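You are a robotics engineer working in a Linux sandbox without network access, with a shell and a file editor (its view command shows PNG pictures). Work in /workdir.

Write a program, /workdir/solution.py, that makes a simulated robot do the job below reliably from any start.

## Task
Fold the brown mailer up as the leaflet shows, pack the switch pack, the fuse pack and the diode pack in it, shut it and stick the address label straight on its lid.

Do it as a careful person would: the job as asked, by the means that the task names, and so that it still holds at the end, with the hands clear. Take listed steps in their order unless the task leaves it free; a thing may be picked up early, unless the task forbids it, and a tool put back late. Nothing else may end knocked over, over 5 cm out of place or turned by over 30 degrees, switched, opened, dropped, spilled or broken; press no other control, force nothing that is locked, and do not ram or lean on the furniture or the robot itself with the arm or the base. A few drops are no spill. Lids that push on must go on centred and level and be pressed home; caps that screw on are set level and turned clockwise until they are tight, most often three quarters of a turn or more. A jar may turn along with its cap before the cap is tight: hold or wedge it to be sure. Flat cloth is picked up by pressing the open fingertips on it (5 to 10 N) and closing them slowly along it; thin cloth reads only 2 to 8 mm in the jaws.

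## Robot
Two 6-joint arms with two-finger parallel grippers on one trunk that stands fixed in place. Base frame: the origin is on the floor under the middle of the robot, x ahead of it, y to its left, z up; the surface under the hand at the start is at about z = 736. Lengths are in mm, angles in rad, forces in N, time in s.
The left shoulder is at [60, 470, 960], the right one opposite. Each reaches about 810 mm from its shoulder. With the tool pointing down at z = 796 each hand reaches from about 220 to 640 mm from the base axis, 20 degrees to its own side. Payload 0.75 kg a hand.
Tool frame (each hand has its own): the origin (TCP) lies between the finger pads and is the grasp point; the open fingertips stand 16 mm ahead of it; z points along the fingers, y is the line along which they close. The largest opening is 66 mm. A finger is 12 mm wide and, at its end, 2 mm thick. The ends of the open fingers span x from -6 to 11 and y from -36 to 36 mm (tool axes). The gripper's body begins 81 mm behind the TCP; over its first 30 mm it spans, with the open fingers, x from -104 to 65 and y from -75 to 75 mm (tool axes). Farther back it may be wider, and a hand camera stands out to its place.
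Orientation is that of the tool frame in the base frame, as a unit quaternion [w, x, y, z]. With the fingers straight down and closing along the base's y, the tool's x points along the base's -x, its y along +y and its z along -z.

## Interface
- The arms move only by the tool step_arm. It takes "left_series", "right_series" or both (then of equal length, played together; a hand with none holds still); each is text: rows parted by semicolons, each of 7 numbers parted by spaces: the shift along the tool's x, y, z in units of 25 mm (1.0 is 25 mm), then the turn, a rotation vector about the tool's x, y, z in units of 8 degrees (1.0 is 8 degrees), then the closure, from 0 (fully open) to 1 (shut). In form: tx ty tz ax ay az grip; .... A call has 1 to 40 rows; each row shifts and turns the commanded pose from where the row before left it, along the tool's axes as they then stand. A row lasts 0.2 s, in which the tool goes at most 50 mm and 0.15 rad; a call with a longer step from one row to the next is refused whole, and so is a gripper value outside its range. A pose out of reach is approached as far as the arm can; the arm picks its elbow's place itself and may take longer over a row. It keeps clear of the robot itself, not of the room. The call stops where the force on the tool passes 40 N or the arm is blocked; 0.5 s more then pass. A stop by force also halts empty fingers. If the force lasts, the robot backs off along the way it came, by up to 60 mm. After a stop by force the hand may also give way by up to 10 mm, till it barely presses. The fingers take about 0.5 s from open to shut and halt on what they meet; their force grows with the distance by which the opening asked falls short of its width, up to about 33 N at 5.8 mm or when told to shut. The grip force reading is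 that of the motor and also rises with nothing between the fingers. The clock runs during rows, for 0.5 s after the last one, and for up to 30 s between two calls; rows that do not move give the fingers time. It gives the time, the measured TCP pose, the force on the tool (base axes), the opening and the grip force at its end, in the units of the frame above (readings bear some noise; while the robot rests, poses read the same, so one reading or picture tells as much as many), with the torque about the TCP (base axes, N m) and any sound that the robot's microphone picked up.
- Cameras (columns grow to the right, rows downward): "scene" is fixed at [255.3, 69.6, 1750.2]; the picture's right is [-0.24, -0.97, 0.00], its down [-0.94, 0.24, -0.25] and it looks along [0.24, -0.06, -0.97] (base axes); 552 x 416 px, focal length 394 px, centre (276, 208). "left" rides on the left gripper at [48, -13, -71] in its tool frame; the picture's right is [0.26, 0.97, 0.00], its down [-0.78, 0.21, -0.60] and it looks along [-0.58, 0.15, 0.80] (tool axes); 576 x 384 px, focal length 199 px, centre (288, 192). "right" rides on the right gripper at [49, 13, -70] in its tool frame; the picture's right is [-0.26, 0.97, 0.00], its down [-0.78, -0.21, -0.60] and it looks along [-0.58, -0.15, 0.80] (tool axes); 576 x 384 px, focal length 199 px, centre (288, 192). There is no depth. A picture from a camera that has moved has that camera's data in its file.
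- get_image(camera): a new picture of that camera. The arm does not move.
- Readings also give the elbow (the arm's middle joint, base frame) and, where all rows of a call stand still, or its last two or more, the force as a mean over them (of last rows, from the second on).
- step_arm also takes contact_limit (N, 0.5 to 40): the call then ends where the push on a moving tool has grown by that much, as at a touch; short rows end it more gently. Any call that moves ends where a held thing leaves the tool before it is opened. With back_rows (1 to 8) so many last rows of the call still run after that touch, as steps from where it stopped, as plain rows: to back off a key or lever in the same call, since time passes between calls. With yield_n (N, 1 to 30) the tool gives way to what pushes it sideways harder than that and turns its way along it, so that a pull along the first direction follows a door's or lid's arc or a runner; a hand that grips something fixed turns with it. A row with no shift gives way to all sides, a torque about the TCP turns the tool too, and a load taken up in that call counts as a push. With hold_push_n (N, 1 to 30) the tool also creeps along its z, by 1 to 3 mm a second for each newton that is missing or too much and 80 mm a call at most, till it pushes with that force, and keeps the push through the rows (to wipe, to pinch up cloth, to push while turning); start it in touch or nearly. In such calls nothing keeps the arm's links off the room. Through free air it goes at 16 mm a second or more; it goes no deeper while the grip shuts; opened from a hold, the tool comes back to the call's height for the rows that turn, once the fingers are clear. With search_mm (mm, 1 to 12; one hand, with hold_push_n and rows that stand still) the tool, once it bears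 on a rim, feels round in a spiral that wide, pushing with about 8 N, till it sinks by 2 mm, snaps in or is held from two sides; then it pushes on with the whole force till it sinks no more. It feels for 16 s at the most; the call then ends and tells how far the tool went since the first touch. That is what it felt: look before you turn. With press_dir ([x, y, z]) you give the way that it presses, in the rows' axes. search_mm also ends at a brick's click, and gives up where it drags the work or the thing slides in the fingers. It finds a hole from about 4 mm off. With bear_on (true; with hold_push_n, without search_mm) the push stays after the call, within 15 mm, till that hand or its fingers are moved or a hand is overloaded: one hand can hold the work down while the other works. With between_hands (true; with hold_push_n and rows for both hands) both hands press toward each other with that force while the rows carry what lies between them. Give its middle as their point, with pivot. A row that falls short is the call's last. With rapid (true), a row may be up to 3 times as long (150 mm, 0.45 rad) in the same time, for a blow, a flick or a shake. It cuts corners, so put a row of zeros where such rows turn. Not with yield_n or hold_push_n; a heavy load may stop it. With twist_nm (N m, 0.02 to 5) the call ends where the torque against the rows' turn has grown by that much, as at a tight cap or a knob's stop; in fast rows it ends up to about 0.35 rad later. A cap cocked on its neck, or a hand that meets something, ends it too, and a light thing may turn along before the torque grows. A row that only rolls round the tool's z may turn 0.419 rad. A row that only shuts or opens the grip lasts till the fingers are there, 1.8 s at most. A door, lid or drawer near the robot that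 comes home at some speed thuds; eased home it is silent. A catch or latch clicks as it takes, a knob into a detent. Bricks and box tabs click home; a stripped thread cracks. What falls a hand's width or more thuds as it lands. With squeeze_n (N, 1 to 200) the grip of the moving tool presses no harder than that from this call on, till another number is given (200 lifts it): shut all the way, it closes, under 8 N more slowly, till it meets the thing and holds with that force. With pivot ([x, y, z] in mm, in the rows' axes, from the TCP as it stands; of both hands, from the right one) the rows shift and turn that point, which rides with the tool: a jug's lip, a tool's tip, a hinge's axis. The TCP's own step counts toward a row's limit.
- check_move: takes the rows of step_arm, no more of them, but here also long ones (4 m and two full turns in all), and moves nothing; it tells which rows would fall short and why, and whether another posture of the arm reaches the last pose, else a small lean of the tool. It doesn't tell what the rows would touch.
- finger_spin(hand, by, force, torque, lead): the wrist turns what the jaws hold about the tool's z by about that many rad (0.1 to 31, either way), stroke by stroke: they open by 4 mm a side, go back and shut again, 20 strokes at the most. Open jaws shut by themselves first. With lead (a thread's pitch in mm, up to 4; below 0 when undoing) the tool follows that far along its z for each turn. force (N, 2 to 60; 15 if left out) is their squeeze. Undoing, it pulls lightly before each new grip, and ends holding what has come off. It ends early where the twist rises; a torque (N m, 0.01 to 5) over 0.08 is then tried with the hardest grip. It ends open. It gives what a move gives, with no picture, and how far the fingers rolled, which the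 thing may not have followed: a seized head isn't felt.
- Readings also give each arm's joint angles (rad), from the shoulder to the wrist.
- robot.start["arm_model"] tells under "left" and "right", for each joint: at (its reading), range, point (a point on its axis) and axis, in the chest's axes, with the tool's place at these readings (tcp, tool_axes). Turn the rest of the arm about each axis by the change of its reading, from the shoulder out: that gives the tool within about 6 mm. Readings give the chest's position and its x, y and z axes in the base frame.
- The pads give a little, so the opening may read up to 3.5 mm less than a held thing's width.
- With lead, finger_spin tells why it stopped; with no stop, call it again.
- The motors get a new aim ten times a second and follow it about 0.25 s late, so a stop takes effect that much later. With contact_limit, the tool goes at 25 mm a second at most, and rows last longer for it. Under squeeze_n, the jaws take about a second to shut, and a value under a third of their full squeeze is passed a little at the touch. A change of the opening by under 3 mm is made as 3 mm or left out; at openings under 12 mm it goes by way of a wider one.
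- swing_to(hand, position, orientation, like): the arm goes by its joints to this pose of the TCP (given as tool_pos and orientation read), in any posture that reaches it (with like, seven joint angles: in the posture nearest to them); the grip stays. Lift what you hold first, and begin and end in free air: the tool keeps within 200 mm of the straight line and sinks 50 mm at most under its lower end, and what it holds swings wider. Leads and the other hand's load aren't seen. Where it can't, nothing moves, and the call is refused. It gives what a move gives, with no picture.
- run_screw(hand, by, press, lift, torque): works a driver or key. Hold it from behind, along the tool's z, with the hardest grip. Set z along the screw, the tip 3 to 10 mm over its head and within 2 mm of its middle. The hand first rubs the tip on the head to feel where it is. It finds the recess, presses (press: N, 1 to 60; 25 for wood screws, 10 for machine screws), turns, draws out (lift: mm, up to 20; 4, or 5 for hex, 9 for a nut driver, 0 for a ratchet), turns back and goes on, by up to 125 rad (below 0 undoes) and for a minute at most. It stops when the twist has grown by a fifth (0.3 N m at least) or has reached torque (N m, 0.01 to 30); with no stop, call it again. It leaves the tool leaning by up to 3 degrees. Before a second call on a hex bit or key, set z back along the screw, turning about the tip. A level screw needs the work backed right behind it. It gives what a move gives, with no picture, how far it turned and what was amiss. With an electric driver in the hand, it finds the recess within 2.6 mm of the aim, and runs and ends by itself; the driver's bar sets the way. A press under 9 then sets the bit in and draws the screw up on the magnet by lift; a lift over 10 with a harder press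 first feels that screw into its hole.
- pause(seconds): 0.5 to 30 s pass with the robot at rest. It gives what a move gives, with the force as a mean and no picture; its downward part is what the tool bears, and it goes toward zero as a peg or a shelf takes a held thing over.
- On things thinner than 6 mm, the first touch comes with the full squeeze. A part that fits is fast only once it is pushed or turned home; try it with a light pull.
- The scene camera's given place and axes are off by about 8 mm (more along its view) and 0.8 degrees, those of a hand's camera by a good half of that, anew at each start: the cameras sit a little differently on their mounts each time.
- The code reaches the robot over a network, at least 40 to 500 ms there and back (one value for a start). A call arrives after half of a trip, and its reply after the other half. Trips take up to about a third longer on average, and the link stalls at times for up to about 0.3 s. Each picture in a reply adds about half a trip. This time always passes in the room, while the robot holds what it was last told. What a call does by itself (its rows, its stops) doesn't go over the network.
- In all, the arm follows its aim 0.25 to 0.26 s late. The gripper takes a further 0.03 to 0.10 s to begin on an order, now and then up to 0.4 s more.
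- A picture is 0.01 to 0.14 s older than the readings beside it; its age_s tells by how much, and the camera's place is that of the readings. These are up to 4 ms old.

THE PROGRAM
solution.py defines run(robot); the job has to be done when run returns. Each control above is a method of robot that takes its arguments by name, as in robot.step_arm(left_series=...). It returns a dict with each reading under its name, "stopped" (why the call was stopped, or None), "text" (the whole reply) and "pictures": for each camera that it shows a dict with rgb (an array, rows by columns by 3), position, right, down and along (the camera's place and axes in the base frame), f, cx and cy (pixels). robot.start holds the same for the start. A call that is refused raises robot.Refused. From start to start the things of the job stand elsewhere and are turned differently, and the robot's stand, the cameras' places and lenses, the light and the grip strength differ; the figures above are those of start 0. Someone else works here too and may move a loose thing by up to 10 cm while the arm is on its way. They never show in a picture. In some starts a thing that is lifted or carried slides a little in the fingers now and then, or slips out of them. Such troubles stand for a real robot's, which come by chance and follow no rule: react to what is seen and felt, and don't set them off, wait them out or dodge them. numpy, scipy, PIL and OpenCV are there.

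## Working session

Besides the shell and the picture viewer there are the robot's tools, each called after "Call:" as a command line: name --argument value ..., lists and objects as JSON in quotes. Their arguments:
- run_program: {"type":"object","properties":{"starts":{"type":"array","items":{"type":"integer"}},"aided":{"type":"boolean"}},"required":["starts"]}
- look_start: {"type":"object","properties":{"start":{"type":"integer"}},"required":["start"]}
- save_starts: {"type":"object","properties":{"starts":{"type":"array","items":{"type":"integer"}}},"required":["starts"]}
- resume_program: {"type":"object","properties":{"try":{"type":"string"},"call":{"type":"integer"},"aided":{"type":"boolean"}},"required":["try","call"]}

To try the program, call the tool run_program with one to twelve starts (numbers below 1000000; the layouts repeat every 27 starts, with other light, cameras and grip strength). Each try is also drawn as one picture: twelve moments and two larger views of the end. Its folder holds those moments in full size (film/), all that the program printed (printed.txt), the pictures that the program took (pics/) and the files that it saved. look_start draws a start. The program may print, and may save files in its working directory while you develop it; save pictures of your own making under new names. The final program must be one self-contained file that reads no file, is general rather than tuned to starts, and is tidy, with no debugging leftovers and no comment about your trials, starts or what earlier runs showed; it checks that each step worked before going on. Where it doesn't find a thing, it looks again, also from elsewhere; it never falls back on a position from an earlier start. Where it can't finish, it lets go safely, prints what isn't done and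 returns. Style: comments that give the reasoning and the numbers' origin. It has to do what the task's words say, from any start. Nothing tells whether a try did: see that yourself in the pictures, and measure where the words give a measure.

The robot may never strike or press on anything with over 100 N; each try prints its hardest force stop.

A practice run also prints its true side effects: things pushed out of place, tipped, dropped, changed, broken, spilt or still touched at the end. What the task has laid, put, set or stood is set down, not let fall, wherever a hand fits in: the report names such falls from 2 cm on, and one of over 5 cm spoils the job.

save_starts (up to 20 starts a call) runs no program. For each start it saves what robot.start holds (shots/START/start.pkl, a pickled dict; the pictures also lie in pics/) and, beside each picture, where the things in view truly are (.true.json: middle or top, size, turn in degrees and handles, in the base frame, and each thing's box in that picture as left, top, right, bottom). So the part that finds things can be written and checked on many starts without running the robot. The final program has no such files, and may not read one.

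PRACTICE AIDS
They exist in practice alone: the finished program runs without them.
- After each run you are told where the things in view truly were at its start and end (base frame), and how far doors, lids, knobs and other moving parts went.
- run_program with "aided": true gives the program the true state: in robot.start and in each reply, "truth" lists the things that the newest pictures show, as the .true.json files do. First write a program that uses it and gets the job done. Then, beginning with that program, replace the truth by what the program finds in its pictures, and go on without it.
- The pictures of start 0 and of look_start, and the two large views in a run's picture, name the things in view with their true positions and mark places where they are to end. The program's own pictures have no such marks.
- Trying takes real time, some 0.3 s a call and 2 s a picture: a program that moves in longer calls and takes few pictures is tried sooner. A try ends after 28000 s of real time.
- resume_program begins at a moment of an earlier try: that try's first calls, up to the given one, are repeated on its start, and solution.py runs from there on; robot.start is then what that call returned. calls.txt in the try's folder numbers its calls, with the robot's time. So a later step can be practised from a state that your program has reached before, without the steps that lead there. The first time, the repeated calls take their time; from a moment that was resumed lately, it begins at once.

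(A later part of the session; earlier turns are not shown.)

```bash
cd /workdir && cat src/40_vision.py; cat dev/x_back.py dev/x_lid.py dev/why.py; cat lg.sh
```

```text
# ---------------------------------------------------------------------------
# Seeing the mailer
# ---------------------------------------------------------------------------


def camera_pose(picture):
    axes = Rotation.from_matrix(np.c_[picture['right'], picture['down'], picture['along']])
    return pose_of(axes.as_matrix(), picture['position'])


def table_colour(picture):
    """The table is the coldest large surface in the room; it serves as the grey card."""
    rgb = cv2.GaussianBlur(np.asarray(picture['rgb'], np.float32), (0, 0), 1.5).reshape(-1, 3)
    rgb = rgb[rgb.min(1) > 55]
    warmth = np.log(rgb[:, 0] / rgb[:, 2])
    usual = np.percentile(warmth, 6)
    for _ in range(3):
        like = abs(warmth - usual) < 0.05
        usual = np.median(warmth[like])
    return np.median(rgb[like], 0)


class View:
    """A picture, the pose of its camera and what its colours mean.
    Colours are divided by the table's, which takes out the camera's cast."""

    def __init__(self, picture, pose, table):
        self.pose = pose
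        self.focal = picture['f']
        self.centre = np.array([picture['cx'], picture['cy']]) - 0.5
        self.rgb = cv2.GaussianBlur(np.asarray(picture['rgb'], np.float32), (0, 0), 0.6) / table
        self.grey = self.rgb.mean(2)
        red, green, blue = np.moveaxis(np.log(cv2.GaussianBlur(self.rgb, (0, 0), 0.6) + 0.02), 2, 0)
        # Colour ratios hardly change in shadow.  Warmth is 0 for the table, 0.12 for
        # the feeder, 0.22 for the robot, 0.5 for the floor and 0.63 for the card.
        self.warmth, self.tint = red - blue, green - (red + blue) / 2
        self.card = (abs(self.warmth - 0.7) < 0.2) & (abs(self.tint - 0.03) < 0.08) & (self.grey > 0.2)
        self.table = (abs(self.warmth) < 0.11) & (abs(self.tint) < 0.07) & (self.grey > 0.4)
        # This mix is zero on card however it is lit, and 1 on the table.  Being linear,
        # it has its steepest slope right on a blurred edge, which a ratio would not.
        self.not_card = (self.rgb[..., 2] - 0.52 * self.rgb[..., 0]) / 0.48

    @property
    def eye(self):
        return self.pose[:3, 3]

    def project(self, points):
        local = (points - self.eye) @ self.pose[:3, :3]
        return self.centre + self.focal * local[..., :2] / np.maximum(local[..., 2:], 1e-3)

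    def ground(self, pixels, height):
        """Where the rays through these pixels reach that height."""
        pixels = (np.asarray(pixels, float) - self.centre) / self.focal
        ray = rotate(self.pose, np.concatenate([pixels, np.ones_like(pixels[..., :1])], -1))
        return self.eye + ray * (height - self.eye[2]) / np.minimum(ray[..., 2:], -1e-3)

    def sample(self, image, pixels, outside=0.0):
        return ndimage.map_coordinates(np.asarray(image, np.float32), [pixels[..., 1], pixels[..., 0]],
                                       order=1, cval=outside)


Edges = namedtuple('Edges', 'panel point pixel normal slope behind')


def visible_edges(view, mailer):
    """The panels' edges that the view should show.

    normal points out of the panel in the picture, slope is how the edge moves
    along it (px per mm) when its point moves, behind is the panel that shows
    beyond the edge (-1: none).
    """
    frames = mailer.frames[EDGE_PANEL]
    middle, out, face = apply(frames, EDGE_POINT), rotate(frames, EDGE_NORMAL), frames[:, :3, 2]
    to_eye = unit(view.eye - middle)
    # Where the cut face shows, the outline is made by its far rim.
    point = middle - MID * face * np.sign(dot(face, to_eye) * dot(out, to_eye))[:, None]
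    across = unit(np.cross(np.cross(face, out), to_eye))
    across *= np.sign(dot(across, out))[:, None]
    pixel = view.project(point)
    jacobian = np.stack([view.project(point + 0.01 * axis) - pixel for axis in (X, Y, Z)], -1) / 0.01
    tangent = unit(np.einsum('nij,nj->ni', jacobian, np.cross(face, out)))
    normal = tangent[:, ::-1] * [1, -1]
    slope = np.einsum('ni,nij->nj', normal, jacobian)
    sign = np.sign(dot(slope, across))[:, None]
    margin = MID + 2.5 / np.maximum(abs(dot(slope, across)), 0.05)
    _, covered = mailer.cast(view.eye, middle - out)
    behind, depth = mailer.cast(view.eye, middle + across * margin[:, None])
    keep = ((covered > -2) & (depth > -3 * margin) & (abs(dot(face, to_eye)) > 0.05)
            & (pixel > 3).all(1) & (pixel < 2 * view.centre - 3).all(1) & (dot(to_eye, view.pose[:3, 2]) < -0.3))
    return Edges(*(a[keep] for a in (EDGE_PANEL, point, pixel, normal * sign, slope * sign, behind)))


def outline_offsets(view, mailer, reach):
    """The edges of card against table that are found within reach (px), and how far off they lie."""
    edges = visible_edges(view, mailer)
    edges = Edges(*(a[edges.behind < 0] for a in edges))
    steps = np.arange(-reach - 3, reach + 3.1, 0.5)
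    line = edges.pixel[:, None] + edges.normal[:, None] * steps[:, None]
    value, card, table = (view.sample(image, line) for image in (view.not_card, view.card, view.table))
    rise = value[:, 8:-4] - value[:, 4:-8]
    proper = (card[:, :-12] + card[:, 2:-10] > 0.5) & (table[:, 12:] > 0.5)
    best = np.clip((rise * proper).argmax(1), 1, rise.shape[1] - 2)
    before, peak, after = (rise[np.arange(len(best)), best + k] for k in (-1, 0, 1))
    found = proper[np.arange(len(best)), best] & (peak > 0.12) & (peak >= np.maximum(before, after))
    offset = steps[6:-6][best] + 0.25 * (after - before) / np.maximum(2 * peak - before - after, 1e-6)
    return Edges(*(a[found] for a in edges)), offset[found]


def edge_wrenches(edges, frame):
    """How far (px) each edge moves per unit of a twist given in this frame."""
    point, slope = apply(inverse(frame), edges.point), edges.slope @ frame[:3, :3]
    return np.c_[np.cross(point, slope), slope]


def robust_step(jacobian, offset, scale, stiffness, drift):
    """One least-squares step that heeds outliers little.  The unknowns are held
    to their first values by the stiffness matrix and have drifted from them."""
    step = np.zeros(len(drift))
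    for _ in range(4):
        weight = 1 / (1 + ((offset - jacobian @ step) / scale) ** 2)
        information = jacobian.T @ (jacobian * weight[:, None])
        step = np.linalg.solve(information + stiffness, jacobian.T @ (weight * offset) - stiffness @ drift)
    return step, information


def fit_camera(view, mailer, reaches=(14, 10, 6, 4, 2, 2)):
    """Move the view's camera until the mailer's outline fits.  Gives the information
    matrix of the camera's twist and the number of edge points that fit."""
    stiffness = np.diag(np.repeat([0.05, 30.0], 3) ** -2)
    for reach in reaches:
        edges, offset = outline_offsets(view, mailer, reach)
        step, information = robust_step(-edge_wrenches(edges, view.pose), offset, reach / 5, stiffness, np.zeros(6))
        view.pose = view.pose @ nudge(step)
    return information, (abs(offset) < 0.7).sum()


def best_match(view, evidence, draw, size, near, spread, yaws, cell, method):
    """Slide the templates draw(yaw, ticks), size wide, over a level plan of the evidence,
    within the spread of the point near.  Gives the best score and its pose."""
    half, slack = int(size / 2 / cell), int(spread / cell)
    ticks = cell * np.arange(-half - slack, half + slack + 1)
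    pixels = view.project(near + np.stack(np.meshgrid(ticks, ticks, [0.0]), -1)[:, :, 0])
    plan = cv2.remap(evidence.astype(np.float32), np.clip(pixels, -9, 9999).astype(np.float32), None,
                     cv2.INTER_LINEAR)
    found = []
    for yaw in yaws:
        template = draw(yaw, ticks[slack:len(ticks) - slack]).astype(np.float32)
        _, score, _, corner = cv2.minMaxLoc(cv2.matchTemplate(plan, template, method))
        found.append((score, *ticks[np.add(corner, half)], yaw))
    score, x, y, yaw = max(found)
    return score, lying(near[0] + x, near[1] + y, near[2], yaw)


def search(view, mailer, spread, yaws, cell=5.0):
    """Find the mailer, in its present shape, by its silhouette.  Gives the score (up to 1) and the mailer."""
    near = mailer.pose[:3, 3]

    def draw(yaw, ticks):
        trial = mailer.at(lying(*near, yaw))
        shape = np.zeros((len(ticks),) * 2, np.uint8)
        for name in NAMES:
            corners = (view.ground(view.project(trial.corners(name)), near[2]) - near)[:, :2]
            cv2.fillPoly(shape, [np.rint(np.clip((corners - ticks[0]) / cell, -999, 999)).astype(np.int32)], 1)
        # Card is expected inside the silhouette and table in a band round it.
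        template = 2.0 * shape - cv2.dilate(shape, np.ones((9, 9)))
        return template / abs(template).sum()

    score, pose = best_match(view, 1.0 * view.card - view.table, draw, 660, near, spread, yaws, cell, cv2.TM_CCORR)
    return score, mailer.at(pose)


def fit_mailer(views, mailer, reaches=(8, 5, 3, 2)):
    """Refine where the mailer lies from its outline in these views.  Each camera may
    give a little, by what calibration leaves.  Also gives the number of edge points that fit."""
    sigma = np.r_[0.1, 20, 20, np.tile(np.repeat([0.003, 0.8], 3), len(views))]
    drift = np.zeros(len(sigma))
    for reach in reaches:
        rows, offsets = [], []
        for k, view in enumerate(views):
            edges, offset = outline_offsets(view, mailer, reach)
            row = np.zeros((len(offset), len(sigma)))
            row[:, :3] = edge_wrenches(edges, mailer.pose)[:, 2:5]
            row[:, 3 + 6 * k:9 + 6 * k] = -edge_wrenches(edges, view.pose)
            rows.append(row)
            offsets.append(offset)
        offsets = np.concatenate(offsets)
        step, _ = robust_step(np.concatenate(rows), offsets, reach / 5, np.diag(sigma ** -2), drift)
        drift += step
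        mailer = mailer.at(mailer.pose @ nudge(np.r_[0, 0, step[:3], 0]))
        for k, view in enumerate(views):
            view.pose = view.pose @ nudge(step[3 + 6 * k:9 + 6 * k])
    return mailer, (abs(offsets) < 0.7).sum()
STEPS=[(tip_up,1,{'bottom':42,'back wall':42},lambda A:A['back wall']>25),
 (fold_front_wall,0,{'bottom':0,'front wall':82},lambda A:A['front wall']>65),
 (fold_back_wall,0,{'back wall':82},lambda A:A['back wall']>68)]
for d in SIDES:
    ear=lambda e,d=d:(lambda s:{'back':fold_back_ear,'front':fold_front_ear}[e](s,d),0,{f'{d} {e} ear':85,**({'back wall':74} if d=='right' else {})},lambda A,n=f'{d} {e} ear':A[n]>68)
    sl=lambda A,d=d:sum(A[n] for n in side_panels(d))
    STEPS+=[ear('back'),(lambda s,d=d:crease_top(s,d),0,side_angles(d,0,51,0),lambda A,sl=sl:sl(A)>40),ear('front'),
      (lambda s,d=d:roll_side(s,d),0,side_angles(d,50,70,0),lambda A,d=d:A[f'{d} outer wall']>22 or d=='left'),
      (lambda s,d=d:roll_side(s,d),0,{**side_angles(d,90,90,90),'front wall':88,'back wall':88},lambda A,d=d:B.rig.clicks>(d=='left'))]
del STEPS[11]
def main(robot):
    fine('perform',8)
    steps(begin(robot,Handler),STEPS,1)
STEPS=[(lambda s,d=d:fold_wing(s,d),0,{f'{d} wing':92},lambda A,d=d:A[f'{d} wing']>85) for d in SIDES]
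STEPS+=[(crease_tuck,0,{'tuck':55},lambda A:A['tuck']>40),(shut_lid,0,{'tuck':90,'lid':90},lambda A:A['lid']>85)]
def main(robot):
    fine('perform',5)
    steps(begin(robot,Handler),STEPS,1)
import sys; sys.path.insert(0,'/workdir'); import lib; from lib import *
import collections
def why(make,pick=0,limit=14):
    got=[]; old=lib.Stroke
    lib.Stroke=lambda shape,ways,keys_for,also=(),fingers=(1,):got.append((shape,ways,keys_for,fingers))
    make(); lib.Stroke=old; shape,ways,kf,fingers=got[pick]; worst=[(9,)]*len(ways.cost)
    for k,key in enumerate(kf(shape,ways)):
        hand=hand_balls(key.gap); balls=moved_balls(key.tool,hand); tips=fingertip(np.outer(fingers,ways.finger),key.gap)
        wanted=np.minimum(0.17*(TIP_Z-hand[:,2]),20)
        for n in [n for n in NAMES if n not in key.touching]+['table']:
            g=(balls[...,2] if n=='table' else key.shape.distance(balls[...,:3],[n]))-hand[:,3]; r=(g+1)/(wanted+1)
            worst=[min(w,(r[i].min(),k,n,int(r[i].argmin()),g[i,r[i].argmin()])) for i,w in enumerate(worst)]
    for i in sorted(range(len(worst)),key=lambda i:-worst[i][0])[:limit]:
        w=worst[i]; print(ways.spot[i].round(),'head',round(heading(-ways.axes[i,:3,2])),'f',ways.finger[i],ways.follow[i],'room %.2f key %d %s ball %d gap %.0f'%w)
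#!/bin/bash
# lg.sh [run prefix]: logs of the last run
cd /workdir/runs; p=${1:-$(ls | tail -1 | cut -c1-3)}; for d in $p*; do echo "== $d"; grep -v SAVED $d/log.txt | tail -${N:-40} | cut -c1-${W:-170}; echo states $(grep SAVED $d/log.txt | cut -d' ' -f1); done
```

```bash
cd /workdir && python3 build.py dev/aid.py dev/x_lid.py && cat > dev/t_pick2.py <<'E'
import sys; sys.path[:0]=['/workdir','/workdir/dev']
from t_pick import *
tray=Mailer().bent({n:90 for n in NAMES if 'wall' in n or 'ear' in n}).bent({'front wall':89})
for n in PACKS: w=placing(tray,n,pack_grips()).ways; print(n,[(int(s[0]),round(np.degrees(np.arcsin(-a[2,2]))),round(float(c),1)) for s,a,c in zip(w.spot,w.axes,w.cost)])
for s in range(27):
    b=bench(str(s))
    for n in PACKS:
        w=placing(tray,n,pack_grips()).ways; out=[]; ok=False
        for yaw in (0,180):
            b.packs[n]=b.packs[n]@turn(Z,yaw)
            ok|=bool(list(b.picks(n,w)))
            st=b.taking(n,w); arm=b.rig.left; T=[]
            for key in st.keys:
                tool=st.anchor@key.tool; q=arm.solve(tool); tip=apply(tool,TIP)
                balls=moved_balls(tool,hand_balls(key.gap)[SPARSE[4:]])
                T.append([joint_margin(q).max(),b.room.clearance(balls).max(),trunk_gap(arm.shoulder,tool).max(),b.room.from_edge[b.room.cells(tip)].max()])
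            out.append(str(np.min(T,0).round(2).tolist())+str(q[0].round(1).tolist()))
        if not ok: print(s,n[:4],ps(b.packs[n]),*out)
E
python3 dev/t_pick2.py
```

```text
switch pack [(-7, 79, 3.9), (0, 75, 3.6), (7, 67, 4.0), (7, 71, 3.3), (14, 67, 3.5)]
fuse pack [(-7, 79, 3.9), (0, 75, 3.6), (7, 67, 4.0), (7, 71, 3.3), (14, 67, 3.0)]
diode pack [(-7, 79, 3.9), (0, 75, 3.6), (7, 67, 4.0), (7, 71, 3.3), (14, 67, 3.4)]
0 fuse (424.0,185.0)/22.0 [0.4, 42.57, 243.11, 0.0][-0.6, 0.9, 1.2, -0.2, 1.1, -0.9] [0.43, 41.14, 152.04, 0.0][-0.8, 0.7, 1.5, 0.2, 0.8, 1.8]
0 diod (598.0,109.0)/152.0 [-0.04, 32.65, 241.72, 140.91][-0.6, 1.3, 0.3, 0.0, 1.3, 3.0] [-0.3, -10.0, 300.47, 147.51][-0.6, 1.5, 0.0, -0.0, 1.8, -0.1]
3 diod (429.0,169.0)/-37.0 [0.29, -14.0, 205.55, 161.79][-0.7, 1.0, 1.0, -0.0, 1.3, -0.0] [-0.1, 20.42, 180.36, 156.2][-0.7, 0.7, 1.6, 0.0, 0.7, 3.1]
4 fuse (647.0,206.0)/50.0 [-0.3, 11.61, 382.17, 250.5][-0.3, 1.5, 0.0, -0.2, 1.7, -1.2] [-0.3, 14.28, 287.48, 254.4][-0.5, 1.5, 0.0, 0.2, 1.6, 1.8]
9 fuse (473.0,103.0)/137.0 [-0.15, 20.41, 177.5, 83.52][-0.7, 0.9, 1.2, -0.0, 0.9, -3.1] [-0.3, -14.0, 205.62, 88.54][-0.7, 1.5, 0.0, 0.0, 1.8, 0.0]
10 fuse (539.0,165.0)/91.0 [0.28, -14.0, 281.36, 128.0][-0.5, 1.0, 0.9, -0.2, 1.1, -2.0] [-0.3, -10.0, 227.67, 140.0][-0.6, 1.4, 0.3, 0.2, 1.6, 0.9]
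16 diod (503.0,142.0)/-34.0 [-0.3, -14.0, 244.24, 152.84][-0.6, 1.5, 0.0, -0.0, 1.9, -0.0] [-0.11, 25.4, 204.2, 147.51][-0.6, 0.9, 1.2, 0.0, 0.9, 3.1]
17 diod (508.0,96.0)/97.0 [0.28, -5.06, 229.96, 120.07][-0.6, 1.1, 0.9, -0.2, 1.1, -2.3] [-0.3, -10.0, 191.26, 136.06][-0.8, 1.5, 0.0, 0.1, 1.8, 0.7]
19 swit (511.0,98.0)/147.0 [-0.0, 27.19, 189.67, 93.38][-0.7, 1.0, 1.0, 0.0, 1.0, 3.0] [-0.3, -8.34, 237.26, 97.32][-0.7, 1.5, 0.0, -0.0, 1.8, -0.1]
23 fuse (453.0,189.0)/123.0 [0.31, 6.0, 220.07, 32.25][-0.6, 0.7, 1.5, -0.1, 0.8, -2.7] [0.3, -14.0, 208.02, 46.65][-0.7, 1.0, 1.0, 0.1, 1.4, 0.3]
24 diod (282.0,131.0)/97.0 [0.15, -2.0, 93.4, 64.12][-0.9, 0.5, 1.9, -0.2, 0.6, -2.5] [0.5, -1.35, 64.06, 70.88][-1.0, 0.8, 1.4, 0.1, 1.1, 0.4]
```

```bash
cd /workdir && cat dev/ed.py && python3 - <<'E'
import sys; sys.path.insert(0,'dev')
from ed import sub
sub('35',"        self.laden = False\n","        self.load = None\n")
sub('35',"""Row = namedtuple('Row', 'q gap push')
""","""Row = namedtuple('Row', 'q gap push')
# What a hand carries, how it holds it, and how wide that is between the fingers.
Load = namedtuple('Load', 'name grip width')
FULL_SQUEEZE = 200
""")
sub('35',"        self.clicks = 0\n","        self.clicks, self.squeeze = 0, FULL_SQUEEZE\n")
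sub('35',"def move(self, *paths, **options):","def move(self, *paths):")
sub('35',"""                   for k in range(count)], options)

    def play(self, commands, options):""","""                   for k in range(count)])
        for arm in self.arms:
            # The pads give, so the opening may read 3.5 mm less than the load's width.
            if arm.load and arm.reading('gripper_width') < arm.load.width - 5:
                name, arm.load = arm.load.name, None
                raise Setback(f'the {name} is not in the hand')

    def play(self, commands):""")
sub('35',"""right_series=';'.join(series[1]), **options)""","""right_series=';'.join(series[1]),
                                        squeeze_n=self.squeeze)""")
sub('60',"arm.gap if arm.laden else gap","arm.gap if arm.load else gap")
sub('65',"any(arm.laden for","any(arm.load for")
sub('58',"""    balls = SPARSE if stroke.anchor is None else SPARSE[4:]  # to pick a thing up, the fingers have to come near it
""","""    balls = SPARSE[4 * stroke.picking:]  # to pick a thing up, the fingers have to come near it
""")
sub('58',"* (tip[:, 2] < room.table_z + 8)]","* (tip[:, 2] < room.table_z + 8) * (not stroke.picking)]")
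sub('58',"Part = namedtuple('Part', 'arm stroke way')","""# anchor is the frame in which the stroke is told, if that is not the mailer's.
Part = namedtuple('Part', 'arm stroke way anchor', defaults=[None])""")
sub('55',"""meanwhile.
    A stroke with an anchor is told in that frame, and does not move with the mailer.\"\"\"

    def __init__(self, shape, ways, keys_for, variants=(), anchor=None):
        self.keys_for, self.anchor = keys_for, anchor""","""meanwhile.\"\"\"

    def __init__(self, shape, ways, keys_for, variants=(), picking=False):
        self.keys_for, self.picking = keys_for, picking""")
sub('65',"self.mailer.pose if part.stroke.anchor is None else part.stroke.anchor","self.mailer.pose if part.anchor is None else part.anchor")
s=open('src/75_packing.py').read()
a=s.index('def taking('); b=s.index('def placing(')
s=s[:a]+'''def height_of(name):
    return PACK_HEIGHT if name in PACKS else LABEL_HEIGHT


def width_of(name):
    return PACKS[name][1] if name in PACKS else 0.0


def taking(name, ways):
    """Pick a thing up.  This is told in a frame on the table under it.  The label is drawn off its feeder forward."""
    width, pose = width_of(name), shift(height_of(name) * Z)
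    away = 10 * Z if name in PACKS else 14 * Z - 12 * Y

    def keys_for(shape, ways):
        around = Key(pose @ ways.axes, width + 22, shape, speed=30)
        held = around._replace(gap=max(width - 8, 0), wait=1.4)
        clear = held._replace(tool=shift(away) @ held.tool, wait=0.0)
        return [backed_off(around, 55, 5), backed_off(around, 18, 0), around, held, clear, backed_off(clear, 0, 40)]

    return Stroke(Mailer(shift(1e4 * X)), ways, keys_for, picking=True)


'''+s[b:]
s=s.replace('''def label_grips():''','''def any_grips():
    return grips([(0, 0, -10)], [180], (55, 65, 75, 85), (0, 180))


def label_grips():''')
open('src/75_packing.py','w').write(s)
sub('/workdir/dev/hooks.py' if False else 'dev/hooks.py',"a.laden=False","a.load=None")
sub('dev/hooks.py',"b.rig.clicks=0;","b.rig.clicks=0; b.rig.squeeze=200; b.packed=[];")
E
cat > src/80_job.py <<'E'
# ---------------------------------------------------------------------------
# Fetching and packing
# ---------------------------------------------------------------------------

PACK_SQUEEZE = 12  # the packs are light cartons
SURE = 0.6  # a thing's picture correlates with its looks by more than this


class Packer(Handler):
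    def picks(self, name, ways):
        """For each arm, and each end of a pack, that can pick the thing up with one of these grips:
        its cheapest part and all the grips that would do.  The best comes first."""
        stroke, options = taking(name, ways), []
        for arm, yaw in itertools.product(self.rig.arms, (0, 180) if name in PACKS else [0]):
            anchor = self.things[name] @ lying(0, 0, -height_of(name), yaw)
            costs = way_costs(self.room, arm, stroke, anchor[None])[0]
            if costs.min() < np.inf:
                options.append((Part(arm, stroke, costs.argmin(), anchor), some(stroke.ways._replace(cost=costs / 2), costs < np.inf)))
        return sorted(options, key=lambda option: option[1].cost.min())

    def fetch(self, name, picks, delivering):
        """Make ready for the task delivering(grips), then pick the thing up with the grip that suits it."""
        pick, ways = picks[0]
        part = self.arrange(delivering(ways)._replace(lead=pick.arm, spared=swept_balls(*pick)))[0]
        self.pick_up(name, pick._replace(stroke=taking(name, some(part.stroke.ways, [part.way])), way=0))

    def pick_up(self, name, part):
        """The thing is looked at again from close by.  Gives its anchor as found."""
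        arm, rig, first = part.arm, self.rig, self.keys(part)[0]
        self.travel({arm: (arm.solve(first.tool), first.gap), rig.other(arm): (PARKED, OPEN)})
        if name in PACKS:
            score, pose = spot_closely(rig.view(arm), name, part.anchor @ shift(PACK_HEIGHT * Z))
            if score < SURE:
                raise Setback(f'the {name} is not where it was')
            part, rig.squeeze = part._replace(anchor=pose @ shift(-PACK_HEIGHT * Z)), PACK_SQUEEZE
        keys = self.keys(part)
        self.reach_in(part)
        rig.move(self.path(part, keys[2:3]))
        arm.load = Load(name, some(part.stroke.ways, [part.way]), width_of(name))
        rig.move(self.path(part, keys[3:4]))
        if arm.reading('gripper_width') > arm.load.width + 4:
            arm.load = None
            raise Setback(f'the {name} is askew in the hand')
        rig.move(self.path(part, keys[4:]))
        return part.anchor

    def reposition(self, name, ways):
        """Pick a pack up anyhow and set it down nearby, so that one of these grips can take it."""
        old = self.things[name]
        spots = lying(*(old[:2, 3] + self.random.normal(0, 50, (2000, 2))).T, self.rig.table_z, self.random.uniform(0, 360, 2000))
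        balls = moved_balls(spots, np.array([[0, 0, 0, 50.0]]))
        spots = spots[(self.room.clearance(balls) > 0) & (self.room.from_edge[self.room.cells(balls[:, 0])] > 45)]
        options = []
        for pick, usable in self.picks(name, any_grips()):
            stroke = taking(name, usable)
            costs = (way_costs(self.room, pick.arm, stroke, spots) + Stations.apart(spots, pick.anchor)[:, None] / 100
                     + way_costs(self.room, pick.arm, taking(name, ways), spots).min(1, keepdims=True))
            spot, way = np.unravel_index(costs.argmin(), costs.shape)
            options.append((costs.min(), pick._replace(stroke=stroke, way=way), spots[spot]))
        cost, pick, spot = min(options, key=lambda option: option[0], default=[np.inf] * 3)
        if cost == np.inf:
            raise Setback(f'the {name} is out of reach')
        put = pick._replace(anchor=spot)
        self.arrange(Task([placing(self.shape, name, ways)], spared=np.vstack([swept_balls(*pick), swept_balls(*put)])))
        self.pick_up(name, pick)
        keys = self.keys(put)[::-1]
        self.travel({put.arm: (put.arm.solve(keys[0].tool), None)})
        self.rig.move(self.path(put, keys[:4]).wait(0.6))
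        self.let_go(put.arm)
        self.rig.move(self.path(put, keys[4:]))
        self.things[name] = spot @ shift(PACK_HEIGHT * Z)

    def fetch_pack(self, name):
        self.room.put_packs({other: pose for other, pose in self.things.items() if other != name})
        ways = placing(self.shape, name, pack_grips()).ways
        picks = self.picks(name, ways._replace(cost=0 * ways.cost))
        if picks:
            self.fetch(name, picks, lambda grips: Task([placing(self.shape, name, grips)]))
            del self.things[name]
        else:
            self.reposition(name, ways)

    def stow(self, arm):
        """Set the pack in this hand down in the box, and see that it lies there."""
        name, grip, _ = arm.load
        self.perform(self.engage(Task([placing(self.shape, name, grip._replace(cost=np.zeros(1)))], lead=arm)))
        self.let_go(arm)
        score, pose = spot_closely(self.rig.view(arm), name, self.mailer.pose @ pack_place(name))
        self.packed.append(name)
        return score, inverse(self.mailer.pose) @ pose
E
python3 - <<'E'
import sys; sys.path.insert(0,'/workdir/dev')
from ed import sub
sub('75',"""def placing(shape, name, ways):""","""def pack_place(name):
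    return lying(PACK_PLACES[name], 4, CARD + PACK_HEIGHT, 90)


def placing(shape, name, ways):""")
sub('75',"width, place = PACKS[name][1], lying(PACK_PLACES[name], 4, CARD + PACK_HEIGHT, 90)","width, place = width_of(name), pack_place(name)")
sub('75',"width, place = PACKS['fuse pack'][1], lying(PACK_PLACES['fuse pack'], 4, CARD + PACK_HEIGHT, 90)","width, place = width_of('fuse pack'), pack_place('fuse pack')")
sub('60',"""        self.mailer = self.room = self.label = None
        self.packs = {}  # those still on the table""","""        self.mailer = self.room = None
        self.things = {}  # the poses of the label and the packs, as long as they lie about
        self.packed = []""")
sub('60',"""        score, self.label = spot(view, 'label', (560, 100, z + LABEL_HEIGHT), 280, range(-175, 0, 5), 3)
        self.packs = {name: pose for name, (score, pose) in found.items()}
        self.room = Room(view, self.mailer, self.packs, self.label)""","""        found['label'] = spot(view, 'label', (560, 100, z + LABEL_HEIGHT), 280, range(-175, 0, 5), 3)
        self.things = {name: pose for name, (score, pose) in found.items()}
        self.room = Room(view, self.mailer, self.things)""")
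sub('50',"def __init__(self, view, mailer, packs, label):\n        self.table_z = mailer.pose[2, 3]","def __init__(self, view, mailer, found):\n        self.table_z, label = mailer.pose[2, 3], found['label']")
sub('50',"known += [apply(pose, rectangle_corners(PACKS[name])) for name, pose in packs.items()]","known += [apply(found[name], rectangle_corners(size)) for name, size in PACKS.items()]")
sub('50',"""        self.put_packs(packs)

    def put_packs(self, packs):
        plan = np.zeros(self.places.shape[:2], bool)
        for name, pose in packs.items():
            plan |= self.polygon(apply(pose, rectangle_corners(PACKS[name])))""","""        self.put_packs(found)

    def put_packs(self, poses):
        plan = np.zeros(self.places.shape[:2], bool)
        for name in PACKS.keys() & poses.keys():
            plan |= self.polygon(apply(poses[name], rectangle_corners(PACKS[name])))""")
sub('65',"""    def slide(self, track):""","""    def let_go(self, arm):
        \"\"\"Note that a hand has opened from its load.\"\"\"
        arm.load, self.rig.squeeze = None, FULL_SQUEEZE

    def slide(self, track):""")
sub('dev/hooks.py',"b.__dict__.update(st['rest'])","b.__dict__.update(st['rest'])\n    if 'things' not in st['rest']: b.things=dict(b.packs,label=b.label); del b.packs,b.label")
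sub('dev/t_pick.py',"begin(R,Job)","begin(R,Packer)")
sub('dev/mock.py',"S.MOCK=True;","S.Rig.view=lambda *a:None; S.spot_closely=lambda v,n,g,*a:(1,g); S.Arm.reading=lambda s,k:np.array(s.gap); S.MOCK=True;")
E
cat > dev/x_pack.py <<'E'
def tpk(b):
    m=SPY.truth['brown mailer']
    return ' '.join(f"{n[:2]}{apply(inverse(b.mailer.pose),t['centre']).round().astype(int).tolist()}/{wrap(t['yaw']-yaw_of(b.mailer.pose),180):.0f}/{t.get('tilt',0):.0f}".replace(' ','') for n,t in SPY.truth.items() if n in PACKS)
trace(Packer,'pick_up',lambda b,r,n,p:f"{n} {wstr(p)} {ps(p.anchor)} {ps(r)} w{p.arm.reading('gripper_width')} f{p.arm.reading('grip_force')}")
trace(Packer,'reposition',lambda b,r,n,w:ps(b.things[n]))
trace(Packer,'stow',lambda b,r,a:f'{r[0]:.2f} {ps(r[1])} {tpk(b)}')
def main(robot):
    b=begin(robot,Packer)
    log({n:(t['centre'],t['yaw']) for n,t in SPY.truth.items() if n in PACKS})
    for n in PACK_PLACES:
        if n in b.packed: continue
        if n=='fuse pack': b.perform(b.engage(Task([spreading(b.shape)]))); b.look(); log(tpk(b))
        for k in range(3):
            if n in b.things: b.fetch_pack(n)
        b.stow(*[a for a in b.rig.arms if a.load]); save(b,'')
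    log('DONE')
E
N=30 ./go.sh x_pack 085_start8/state_443
```

```text
def sub(f,a,b):
    import glob
    f=glob.glob(f'/workdir/src/{f}*.py')[0] if f[0].isdigit() else '/workdir/'+f
    s=open(f).read(); assert s.count(a)==1,(f,a,s.count(a)); open(f,'w').write(s.replace(a,b))
443 831s {'switch pack': ([305.0, 65.0, 753.0], 39.0), 'fuse pack': ([399.0, 77.0, 753.0], 27.0), 'diode pack': ([413.0, 158.0, 753.0], 112.0)}
448 848s tow R@[-55,-94,2] az-78 el0 r90 f0(360.0,-60.0)/180.0
454 866s pick_up switch pack L@[7,0,-10] az180 el71 r0 f0 (303.0,65.0)/-140.0 (303.0,65.0)/-140.0 w32.0 f32.0
455 870s engage L@[7,0,-10] az180 el71 r0 f0
464 884s stow 1.00 (-27.0,4.0)/90.0 sw[55,-125,8]/39/0 fu[-39,-137,8]/27/0 di[-53,-218,8]/-68/0
470 900s pick_up diode pack L@[7,0,-10] az180 el71 r0 f0 (411.0,158.0)/110.0 (411.0,158.0)/110.0 w28.0 f28.0
471 906s engage L@[7,0,-10] az180 el71 r0 f0
480 921s stow 1.00 (29.0,4.0)/90.0 sw[55,-125,8]/39/0 fu[-39,-137,8]/27/0 di[-53,-218,8]/-68/0
481 922s engage L@[0,0,-10] az180 el75 r0 f0
490 937s sw[55,-125,8]/39/0 fu[-39,-137,8]/27/0 di[-53,-218,8]/-68/0
496 950s pick_up fuse pack L@[14,0,-10] az180 el67 r0 f0 (396.0,77.0)/-150.0 (396.0,77.0)/-150.0 w24.0 f24.0
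497 954s engage L@[14,0,-10] az180 el67 r0 f0
506 968s stow 1.00 (2.0,4.0)/90.0 sw[55,-125,8]/39/0 fu[-39,-137,8]/27/0 di[-53,-218,8]/-68/0
506 968s DONE
```

Call:
resume_program --try "085_start8" --call 443 --aided true

```text
start 8: the program crashed; ended at 988 s after 81 calls; force stops 0; side effects: none; picture: runs/089_start8/film.png
truly, at the start (base frame, mm): brown mailer middle [460.0, -242.0, 746.0], turned 3.0 degrees; switch pack middle [305.0, 65.0, 753.0], turned 39.0 degrees; brown mailer inside top [460.0, -238.0, 748.0], turned 3.0 degrees; fuse pack middle [399.0, 77.0, 753.0], turned 27.0 degrees; diode pack middle [413.0, 158.0, 753.0], turned 112.0 degrees; address label middle [541.0, 6.0, 820.0], turned -60.0 degrees; brown mailer left outer wall middle [346.0, -249.0, 746.0], turned to -0.0 degrees (shut 90.0, open 0.0); brown mailer left wall top middle [311.0, -251.0, 746.0], turned to -0.0 degrees (shut 90.0, open 0.0); brown mailer left back ear middle [353.0, -167.0, 746.0], turned to 0.0 degrees (shut 90.0, open 0.0); brown mailer tuck flap middle [446.0, -1.0, 746.0], turned to -0.0 degrees (shut 90.0, open 0.0); brown mailer left inner wall middle [277.0, -253.0, 746.0], turned to -0.0 degrees (shut 90.0, open 0.0); brown mailer left front ear middle [363.0, -330.0, 746.0], turned to -0.0 degrees (shut 90.0, open 0.0); brown mailer back wall middle [456.0, -159.0, 746.0], turned to -0.0 degrees (shut 90.0, open 0.0); brown mailer left lid wing middle [356.0, -84.0, 746.0], turned to 0.0 degrees (shut 90.0, open 0.0); brown mailer front wall middle [465.0, -325.0, 746.0], turned to 0.0 degrees (shut 90.0, open 0.0); brown mailer lid middle [451.0, -78.0, 746.0], turned to -0.0 degrees (shut 90.0, open 0.0)
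truly, at the end (base frame, mm): brown mailer middle [355.0, -59.0, 746.0], turned -180.0 degrees; switch pack middle [403.0, -60.0, 756.0], turned 87.0 degrees; brown mailer inside top [355.0, -63.0, 748.0], turned -180.0 degrees; fuse pack middle [352.0, -60.0, 756.0], turned 90.0 degrees; diode pack middle [305.0, -65.0, 756.0], turned -85.0 degrees; address label middle [541.0, 6.0, 820.0], turned -60.0 degrees; brown mailer lid middle [355.0, -111.0, 859.0], turned to 0.1 degrees (shut 90.0, open 0.0); brown mailer front wall middle [355.0, -8.0, 778.0], turned to 89.5 degrees (shut 90.0, open 0.0); brown mailer left wall top middle [435.0, -59.0, 810.0], turned to 83.0 degrees (shut 90.0, open 0.0); brown mailer right wall top middle [275.0, -59.0, 810.0], turned to 88.2 degrees (shut 90.0, open 0.0); brown mailer back wall middle [355.0, -111.0, 778.0], turned to 89.9 degrees (shut 90.0, open 0.0); brown mailer tuck flap middle [355.0, -111.0, 937.0], turned to -0.0 degrees (shut 90.0, open 0.0); brown mailer left inner wall middle [431.0, -59.0, 780.0], turned to 96.2 degrees (shut 90.0, open 0.0); brown mailer right inner wall middle [278.0, -59.0, 779.0], turned to 91.2 degrees (shut 90.0, open 0.0); brown mailer right lid wing middle [260.0, -111.0, 859.0], turned to 0.7 degrees (shut 90.0, open 0.0); brown mailer left lid wing middle [450.0, -111.0, 859.0], turned to -1.3 degrees (shut 90.0, open 0.0)
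truly, parts that move: brown mailer left outer wall turns from 90 (shut) to 0 (open) degrees: -0 at the start, -0 to 89.6 on the way, 89.6 at the end; brown mailer left wall top turns from 90 (shut) to 0 (open) degrees: -0 at the start, -0 to 83 on the way, 83 at the end; brown mailer left back ear turns from 90 (shut) to 0 (open) degrees: 0 at the start, 0 to 89.5 on the way, 89.5 at the end; brown mailer tuck flap turns from 90 (shut) to 0 (open) degrees: -0 at the start, -0 to -0 on the way, -0 at the end; brown mailer left inner wall turns from 90 (shut) to 0 (open) degrees: -0 at the start, -0 to 96.3 on the way, 96.2 at the end; brown mailer left front ear turns from 90 (shut) to 0 (open) degrees: -0 at the start, -0 to 89.5 on the way, 89.4 at the end; brown mailer back wall turns from 90 (shut) to 0 (open) degrees: -0 at the start, -0 to 89.9 on the way, 89.9 at the end; brown mailer left lid wing turns from 90 (shut) to 0 (open) degrees: 0 at the start, -1.3 to 0 on the way, -1.3 at the end
test
```

```bash
cd /workdir && W=250 ./l.sh | grep -v look
```

```text
== 089_start8
443 832s {'switch pack': ([305.0, 65.0, 753.0], 39.0), 'fuse pack': ([399.0, 77.0, 753.0], 27.0), 'diode pack': ([413.0, 158.0, 753.0], 112.0)}
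459 877s pick_up switch pack L@[7,0,-10] az180 el71 r0 f0 (303.0,65.0)/-140.0 (303.0,65.0)/-140.5 w38.9 f9.9
462 881s engage L@[7,0,-10] az180 el71 r0 f0
475 899s stow 0.61 (-26.3,0.0)/89.0 sw[-27,0,11]/89/0 fu[-39,-135,8]/27/0 di[-53,-216,8]/-68/0
482 917s pick_up diode pack L@[7,0,-10] az180 el71 r0 f0 (411.0,158.0)/110.0 (410.7,158.6)/112.0 w34.7 f9.7
485 924s engage L@[7,0,-10] az180 el71 r0 f0
492 936s stow 0.45 (29.0,2.7)/92.5 sw[-24,-2,11]/-89/0 fu[-38,-136,8]/28/0 di[29,3,11]/-87/0
495 938s engage L@[0,0,-10] az180 el75 r0 f0
507 957s sw[-45,0,11]/88/0 fu[-45,-136,8]/27/0 di[45,5,11]/-86/0
514 972s pick_up fuse pack L@[14,0,-10] az180 el67 r0 f0 (396.0,77.0)/-150.0 (397.1,77.7)/-153.0 w31.0 f11.6
517 976s engage L@[14,0,-10] az180 el67 r0 f0
524 988s stow 0.54 (4.0,1.3)/89.5 sw[-47,2,11]/87/0 fu[4,2,11]/90/0 di[51,6,11]/-85/0
524 988s DONE
states 475 492 524
```

```bash
cd /workdir && ls runs/089_start8/pics | grep png | tr '\n' ' '; cat dev/sheet.py | head -5; python3 dev/sheet.py 2 0.8 $(ls runs/089_start8/pics/*left.png | tail -3) $(ls runs/089_start8/pics/*scene.png | tail -1)
```

```text
498_left.png 500_scene.png 501_right.png 506_scene.png 507_right.png 509_left.png 516_scene.png 517_left.png 530_left.png 532_left.png 539_scene.png 540_left.png 547_left.png 549_scene.png 550_left.png 562_scene.png 564_left.png 571_scene.png 572_left.png 579_left.png import sys,glob,os
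from PIL import Image,ImageDraw
def sheet(files,out='/workdir/v/s.png',cols=3,scale=1.0):
    ims=[Image.open(f).convert('RGB') for f in files]
    w=int(max(i.width for i in ims)*scale);h=int(max(i.height for i in ims)*scale)
```

View /workdir/v/s.png

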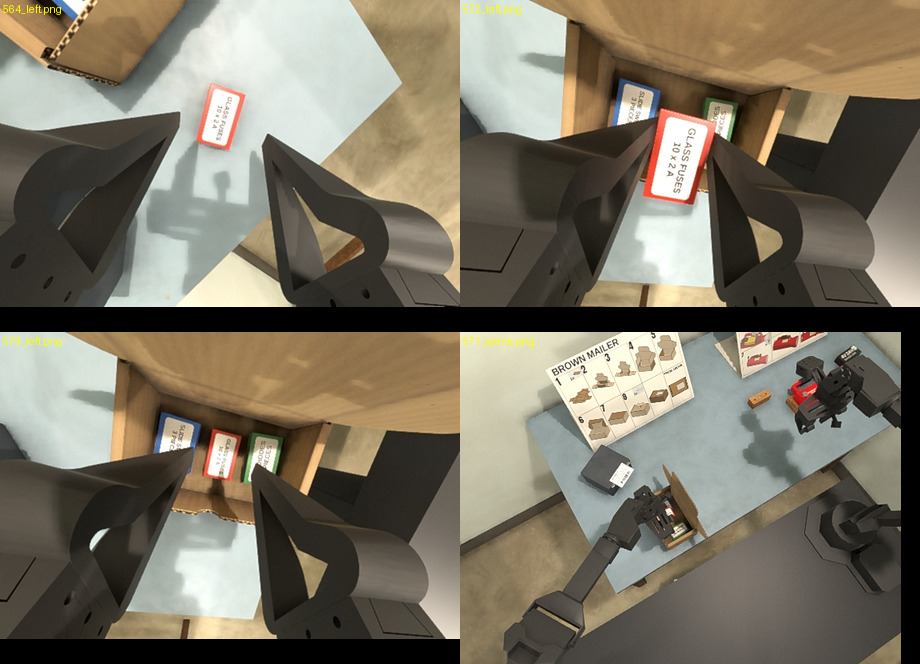

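```bash
cd /workdir && python3 - <<'E'
import sys; sys.path.insert(0,'/workdir/dev')
from ed import sub
s=open('src/75_packing.py').read()
a=s.index('def pack_place('); b=s.index('def laying(')
s=s[:a]+'''def pack_place(name):
    return lying(PACK_PLACES[name][1], 4, CARD + PACK_HEIGHT, 90)


def placing(shape, name, ways):
    """Lower a pack into the box and move it to its place, which pushes its neighbour along."""
    width, (entry, end, hover) = width_of(name), PACK_PLACES[name]
    walls = [f'{side} {part}' for side in SIDES for part in ('wall top', 'inner wall')]

    def keys_for(shape, ways):
        down = Key(shift(hover * Z) @ pack_place(name) @ ways.axes, width - 8, shape, walls, 20)
        entered = down._replace(tool=shift((entry - end) * X) @ down.tool)
        free = down._replace(gap=width + 6, wait=0.8)
        return [backed_off(entered, 45, 45 - hover), backed_off(entered, 0, 22 - hover), entered, down, free,
                backed_off(free, 0, 20)._replace(speed=40), backed_off(free, 45, 45)._replace(gap=OPEN)]

    return Stroke(shape, ways, keys_for)


'''+s[b:]
a=s.index('# The packs end side'); b=s.index('# Where the leaflet')
s=s[:a]+'''# The packs go in side by side, in this order, and close together, as the lid's wings need the room at both ends.
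# For each: the x at which it enters, the x at which it ends, and how far above the floor it is let go.
# No finger fits between two packs, so the tips stay just above the neighbour's top.
PACK_PLACES = {'switch pack': (-28, -28, 0), 'fuse pack': (16, -4, 8), 'diode pack': (35, 35, 8)}
'''+s[b:]
s=s.replace("(x, 0, -10) for x in","(x, 0, -7) for x in")
a=s.index('def laying(')
s=s[:a]+'''def laying(shape, ways):
    """Lay the label on the lid, far edge first, so steeply that the lower finger clears the box.
    Then let go and slide that finger out.  follow is the label's turn on the lid."""
    def keys_for(shape, ways):
        place = shape.frame['lid'] @ LABEL_PLACE @ turn(Z, ways.follow)
        down = Key(place @ shift(4 * Z) @ ways.axes @ turn(X, -14 * ways.finger, TIP), 0, shape, NAMES, 12, wait=0.4)
        free = down._replace(tool=down.tool @ shift(-7 * np.outer(ways.finger, Y)), gap=14.0)
        out = free._replace(tool=shift(-30 * unit(free.tool[:, :3, 2] * LEVEL)) @ free.tool, wait=0.0)
        return [backed_off(down, 0, 50), backed_off(down, 0, 26), down, free, out, backed_off(out, 50, 20)]

    return Stroke(shape, ways, keys_for)


def either_way(ways):
    """Upside down the label is as straight, but it is better if it reads like the print on the lid."""
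    turns = np.repeat([0, 180], len(ways.cost))
    ways = some(ways, np.tile(np.arange(len(ways.cost)), 2))
    return ways._replace(follow=turns, cost=ways.cost + turns / 60)
'''
open('src/75_packing.py','w').write(s)
sub('50',"LOOKS['label'] = [(FEEDER, (0.5, 0.47, 0.45)), (LABEL, WHITE)]","LOOKS['label'] = [(LABEL, WHITE)]\nON_TABLE, ON_FEEDER, ON_CARD = (1.0, 1.0, 1.0), (0.5, 0.47, 0.45), (0.9, 0.62, 0.42)")
sub('50',"def spot(view, name, near, spread, yaws, cell):","def spot(view, name, ground, near, spread, yaws, cell):")
sub('50',"by its looks; near","by its looks on a ground of this colour; near")
sub('50',"rgb = np.ones(local.shape)","rgb = np.full(local.shape, ground)")
sub('50',"def spot_closely(view, name, guess,","def spot_closely(view, name, ground, guess,")
sub('50',"spot(view, name, np.zeros(3)","spot(view, name, ground, np.zeros(3)")
sub('60',"spot(view, name, (480","spot(view, name, ON_TABLE, (480")
sub('60',"spot(view, 'label', (560","spot(view, 'label', ON_FEEDER, (560")
sub('80',"name, part.anchor @ shift(PACK","name, ON_TABLE, part.anchor @ shift(PACK")
sub('80',"name, self.mailer.pose @ pack_place","name, ON_CARD, self.mailer.pose @ pack_place")
sub('dev/mock.py',"lambda v,n,g,*a:","lambda v,n,c,g,*a:")
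E
sed -i '/spreading/d' dev/x_pack.py
cat > dev/x_label.py <<'E'
def tl():
    t=SPY.truth['address label']; return {k:v for k,v in t.items() if k not in('name','box','size')}
def main(robot):
    b=begin(robot,Packer); rig=b.rig
    log(SPY.truth['address label'],ps(b.things['label']))
    picks=b.picks('label',label_grips()); pick,ways=picks[0]; arm=pick.arm; other=rig.other(arm)
    log([(p.arm.name,len(w.cost),w.cost.min()) for p,w in picks])
    task=Task([laying(b.shape,either_way(ways))],lead=arm,spared=swept_balls(*pick))
    log(ps(b.mailer.pose),cast_task(b.room,rig.arms,task,b.mailer.pose)[0],has_room(b.room,task,b.mailer.pose[None]))
E
./go.sh x_label 088_start8/state_590
```

```text
590 1147s {'name': 'address label', 'centre': [541.0, 6.0, 820.0], 'size': [70.0, 46.0, 0.0], 'yaw': -60.0, 'tilt': 0, 'foot_top_z': [820.0, 821.0]} (542.0,7.0)/-60.0
590 1147s [('right', 10, np.float64(0.5761740067878548)), ('left', 2, np.float64(1.104414030344566))]
590 1147s (365.6,-210.7)/-142.1 inf [False]
```

```bash
cd /workdir && python3 - <<'E'
import sys; sys.path.insert(0,'/workdir/dev')
from ed import sub
s=open('src/58_planning.py').read()
a=s.index('# Two fingertips turn'); b=s.index('def hold_strain(')
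s=s[:a]+'''# Points on top of the finished side walls.
RIMS = np.array([(sx * 80.5, y, 66.5) for sx in BOTH for y in (-30, -10, 10, 30)])


def drag_spots(shape):
    """Where fingertips can press the mailer to drag it: on small panels that lie flat on the table, or on the
    shut box.  Also gives how far apart two of them have to be to turn it, and a spot near its centre of mass."""
    if shape.shut:
        return RIMS, 160.0, RIMS.mean(0)
    spots = [shape.corners(name).mean(0) * LEVEL + CARD * Z for name in NAMES
             if shape.corners(name)[:, 2].max() < 6 and name.endswith(('ear', 'wing', 'er wall'))]
    return np.reshape(spots, (-1, 3)), 240.0, np.array([0, 80 if shape.angles['bottom'] > 5 else 25, CARD])


'''+s[b:]
s=s.replace("spots = lying_spots(shape)","spots, spread, _ = drag_spots(shape)").replace("> DRAG_SPREAD","> spread")
open('src/58_planning.py','w').write(s)
s=open('src/65_handling.py').read()
a=s.index('        if len(lying_spots'); b=s.index('        holds = [hold for')
s=s[:a]+'''        spots, spread, middle = drag_spots(shape)
        if len(spots):
            both = Task([pressing(shape, spots, push=-DRAGGING_FORCE * Z)] * 2, no_nearer_than(spread))
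            # One fingertip can shift the mailer but not turn it.
            one = Task([pressing(shape, [middle], push=-DRAGGING_FORCE * Z)])
            straight = np.r_[True, np.cumprod(abs(wrap(yaw_of(track[1:]) - yaw_of(track[1]))) < 5) > 0]
            holds += [(self.drag, both, arms, track)]
            holds += [(self.drag, one, [arm], pose_of(track[0, :3, :3], track[straight, :3, 3])) for arm in arms]
'''+s[b:]
open('src/65_handling.py','w').write(s)
sub('58',"def way_costs(","""def no_nearer_than(distance):
    return lambda a, b: np.where(norm(a - b) > distance, 0, np.inf)


def way_costs(""")
sub('20',"""    def corners(self, name):""","""    @property
    def shut(self):
        return self.slope('lid') > 172

    def corners(self, name):""")
sub('70',"""    tops = [(sx * 80.5, y, 66.5) for sx in BOTH for y in (-30, -10, 10)]
""","")
sub('70',"pressing(shape, tops,","pressing(shape, RIMS,")
E
cat > dev/x_label.py <<'E'
def tl(b,arm):
    t=SPY.fresh.get('address label')
    if not t: return 'unseen'
    return f"L{apply(inverse(b.mailer.pose),t['centre']).round().tolist()} yaw{wrap(t['yaw']-yaw_of(b.mailer.pose)):.0f} tilt{t['tilt']} z{np.subtract(t['foot_top_z'],b.rig.table_z).round()} inhand{apply(inverse(arm.tool()),t['centre']).round()} tip{tipm(b,arm).round()} w{arm.reading('gripper_width')}"+str({k:v for k,v in t.items() if k not in('name','centre','size','yaw','tilt','foot_top_z')})
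def main(robot):
    b=begin(robot,Packer); rig=b.rig
    picks=b.picks('label',label_grips()); arm=picks[0][0].arm; other=rig.other(arm)
    b.fetch('label',picks,lambda g:Task([laying(b.shape,either_way(g))]))
    log('picked',tl(b,arm)); save(b,'')
    parts=b.engage(Task([laying(b.shape,arm.load.grip)],lead=arm)); log(tl(b,arm)); save(b,'')
    keys=b.keys(parts[0]); tip=apply(keys[2].tool,TIP)
    Q=np.concatenate([b.viewpoints(other,tip,(130,170),35,(15,40)) for _ in range(5)])
    eye=(other.tool(Q)@other.mount)[:,:3,3]-tip
    b.travel({other:(Q[abs(unit(eye)@keys[2].tool[:3,0]).argmax()],OPEN)}); rig.view(other)
    b.reach_in(parts[0]); log(tl(b,arm)); save(b,'')
    for k in keys[2:]:
        rig.move(b.path(parts[0],[k])); rig.view(other); log(tl(b,arm))
E
./go.sh x_label 088_start8/state_590
```

```text
595 1158s drag:1806 < g:2229 < slide:1777 < arrange:1742 < fetch:2103 < main:2298 < run:2258 ValueError('too many values to unpack (expected 3)')
```

```bash
cd /workdir && python3 - <<'E'
import sys; sys.path.insert(0,'/workdir/dev')
from ed import sub
sub('65',"{arm: inverse(track[0]) @ arm.tool(arm.q) for arm, _, _ in parts}","{arm: inverse(track[0]) @ arm.tool(arm.q) for arm, *_ in parts}")
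E
./go.sh x_label 088_start8/state_590
```

```text
597 1162s drag (380.0,-260.0)/-142.1
604 1174s drag (400.0,-300.0)/-142.1
610 1191s picked L[-299.0, -155.0, 75.0] yaw82 tilt0 z[75. 76.] inhand[-2. 48. 51.] tip[-275. -158.  129.] w0.0{}
611 1194s engage R@[0,-14,0] az-105 el13 r270 f0
611 1194s L[-299.0, -155.0, 75.0] yaw82 tilt0 z[75. 76.] inhand[-266.  132. -164.] tip[ 18. -14. 117.] w0.0{}
611 1194s main:2304 < run:2258 ValueError('attempt to get argmax of an empty sequence')
```

```bash
cd /workdir && sed -i 's/(130,170),35,(15,40)) for _ in range(5)/(130,260),25,(15,45)) for _ in range(15)/' dev/x_label.py && ./go.sh x_label 088_start8/state_590 | tail -2
```

```text
611 1194s L[-299.0, -155.0, 75.0] yaw82 tilt0 z[75. 76.] inhand[-266.  132. -164.] tip[ 18. -14. 117.] w0.0{}
611 1194s main:2304 < run:2258 ValueError('attempt to get argmax of an empty sequence')
```

```bash
cd /workdir && python3 - <<'E'
import sys; sys.path.insert(0,'/workdir/dev')
from ed import sub
s=open('src/75_packing.py').read()
a=s.index('def either_way(')
s=s[:a]+'''def stick_label(shape, ways):
    """The other hand presses the label on, well away from the fingers that hold it.
    Upside down the label is as straight, but it is better if it reads like the print on the lid."""
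    turns, ways = np.repeat([0, 180], len(ways.cost)), some(ways, np.tile(np.arange(len(ways.cost)), 2))
    place = shape.frame['lid'] @ LABEL_PLACE
    ways = ways._replace(spot=apply(place @ turn(Z, turns) @ ways.axes, TIP), follow=turns, cost=ways.cost + turns / 60)
    spots = apply(place, [(x, y, 0) for x in (-22, 0, 22) for y in (-14, 14)])
    return Task([laying(shape, ways), pressing(shape, spots, push=-8 * Z)], no_nearer_than(27))
'''
open('src/75_packing.py','w').write(s)
sub('dev/x_label.py',"Task([laying(b.shape,either_way(g))])","stick_label(b.shape,g)")
sub('dev/x_label.py',"Task([laying(b.shape,arm.load.grip)],lead=arm)","stick_label(b.shape,arm.load.grip._replace(cost=np.zeros(1)))._replace(lead=arm)")
E
./go.sh x_label 088_start8/state_590 | cut -c1-120
```

```text
598 1164s drag (340.0,-160.0)/-140.0
604 1183s picked L[-261.0, 2.0, 75.0] yaw80 tilt0 z[75. 76.] inhand[-2. 48. 51.] tip[-236.   -3.  130.] w0.0{}
606 1203s engage R@[18,15,64] az-105 el13 r270 f180 L@[-4,-13,63] az-120 el54 r90 f0
606 1203s L[-261.0, 2.0, 75.0] yaw80 tilt0 z[75. 76.] inhand[269.  -1. 112.] tip[ 18.  14. 118.] w0.0{}
609 1209s L[-261.0, 2.0, 75.0] yaw80 tilt0 z[75. 76.] inhand[269. -21. 100.] tip[18. 14. 94.] w0.0{}
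610 1213s L[-261.0, 2.0, 75.0] yaw80 tilt0 z[75. 76.] inhand[270. -44.  87.] tip[18. 14. 68.] w0.0{}
611 1215s L[-261.0, 2.0, 75.0] yaw80 tilt0 z[75. 76.] inhand[270. -37.  87.] tip[17. 11. 74.] w14.0{}
612 1219s L[-261.0, 2.0, 75.0] yaw80 tilt0 z[75. 76.] inhand[270. -52. 113.] tip[25. 40. 74.] w14.0{}
613 1220s L[-261.0, 2.0, 75.0] yaw80 tilt0 z[75. 76.] inhand[270. -34. 173.] tip[ 37.  82. 119.] w14.0{}
```

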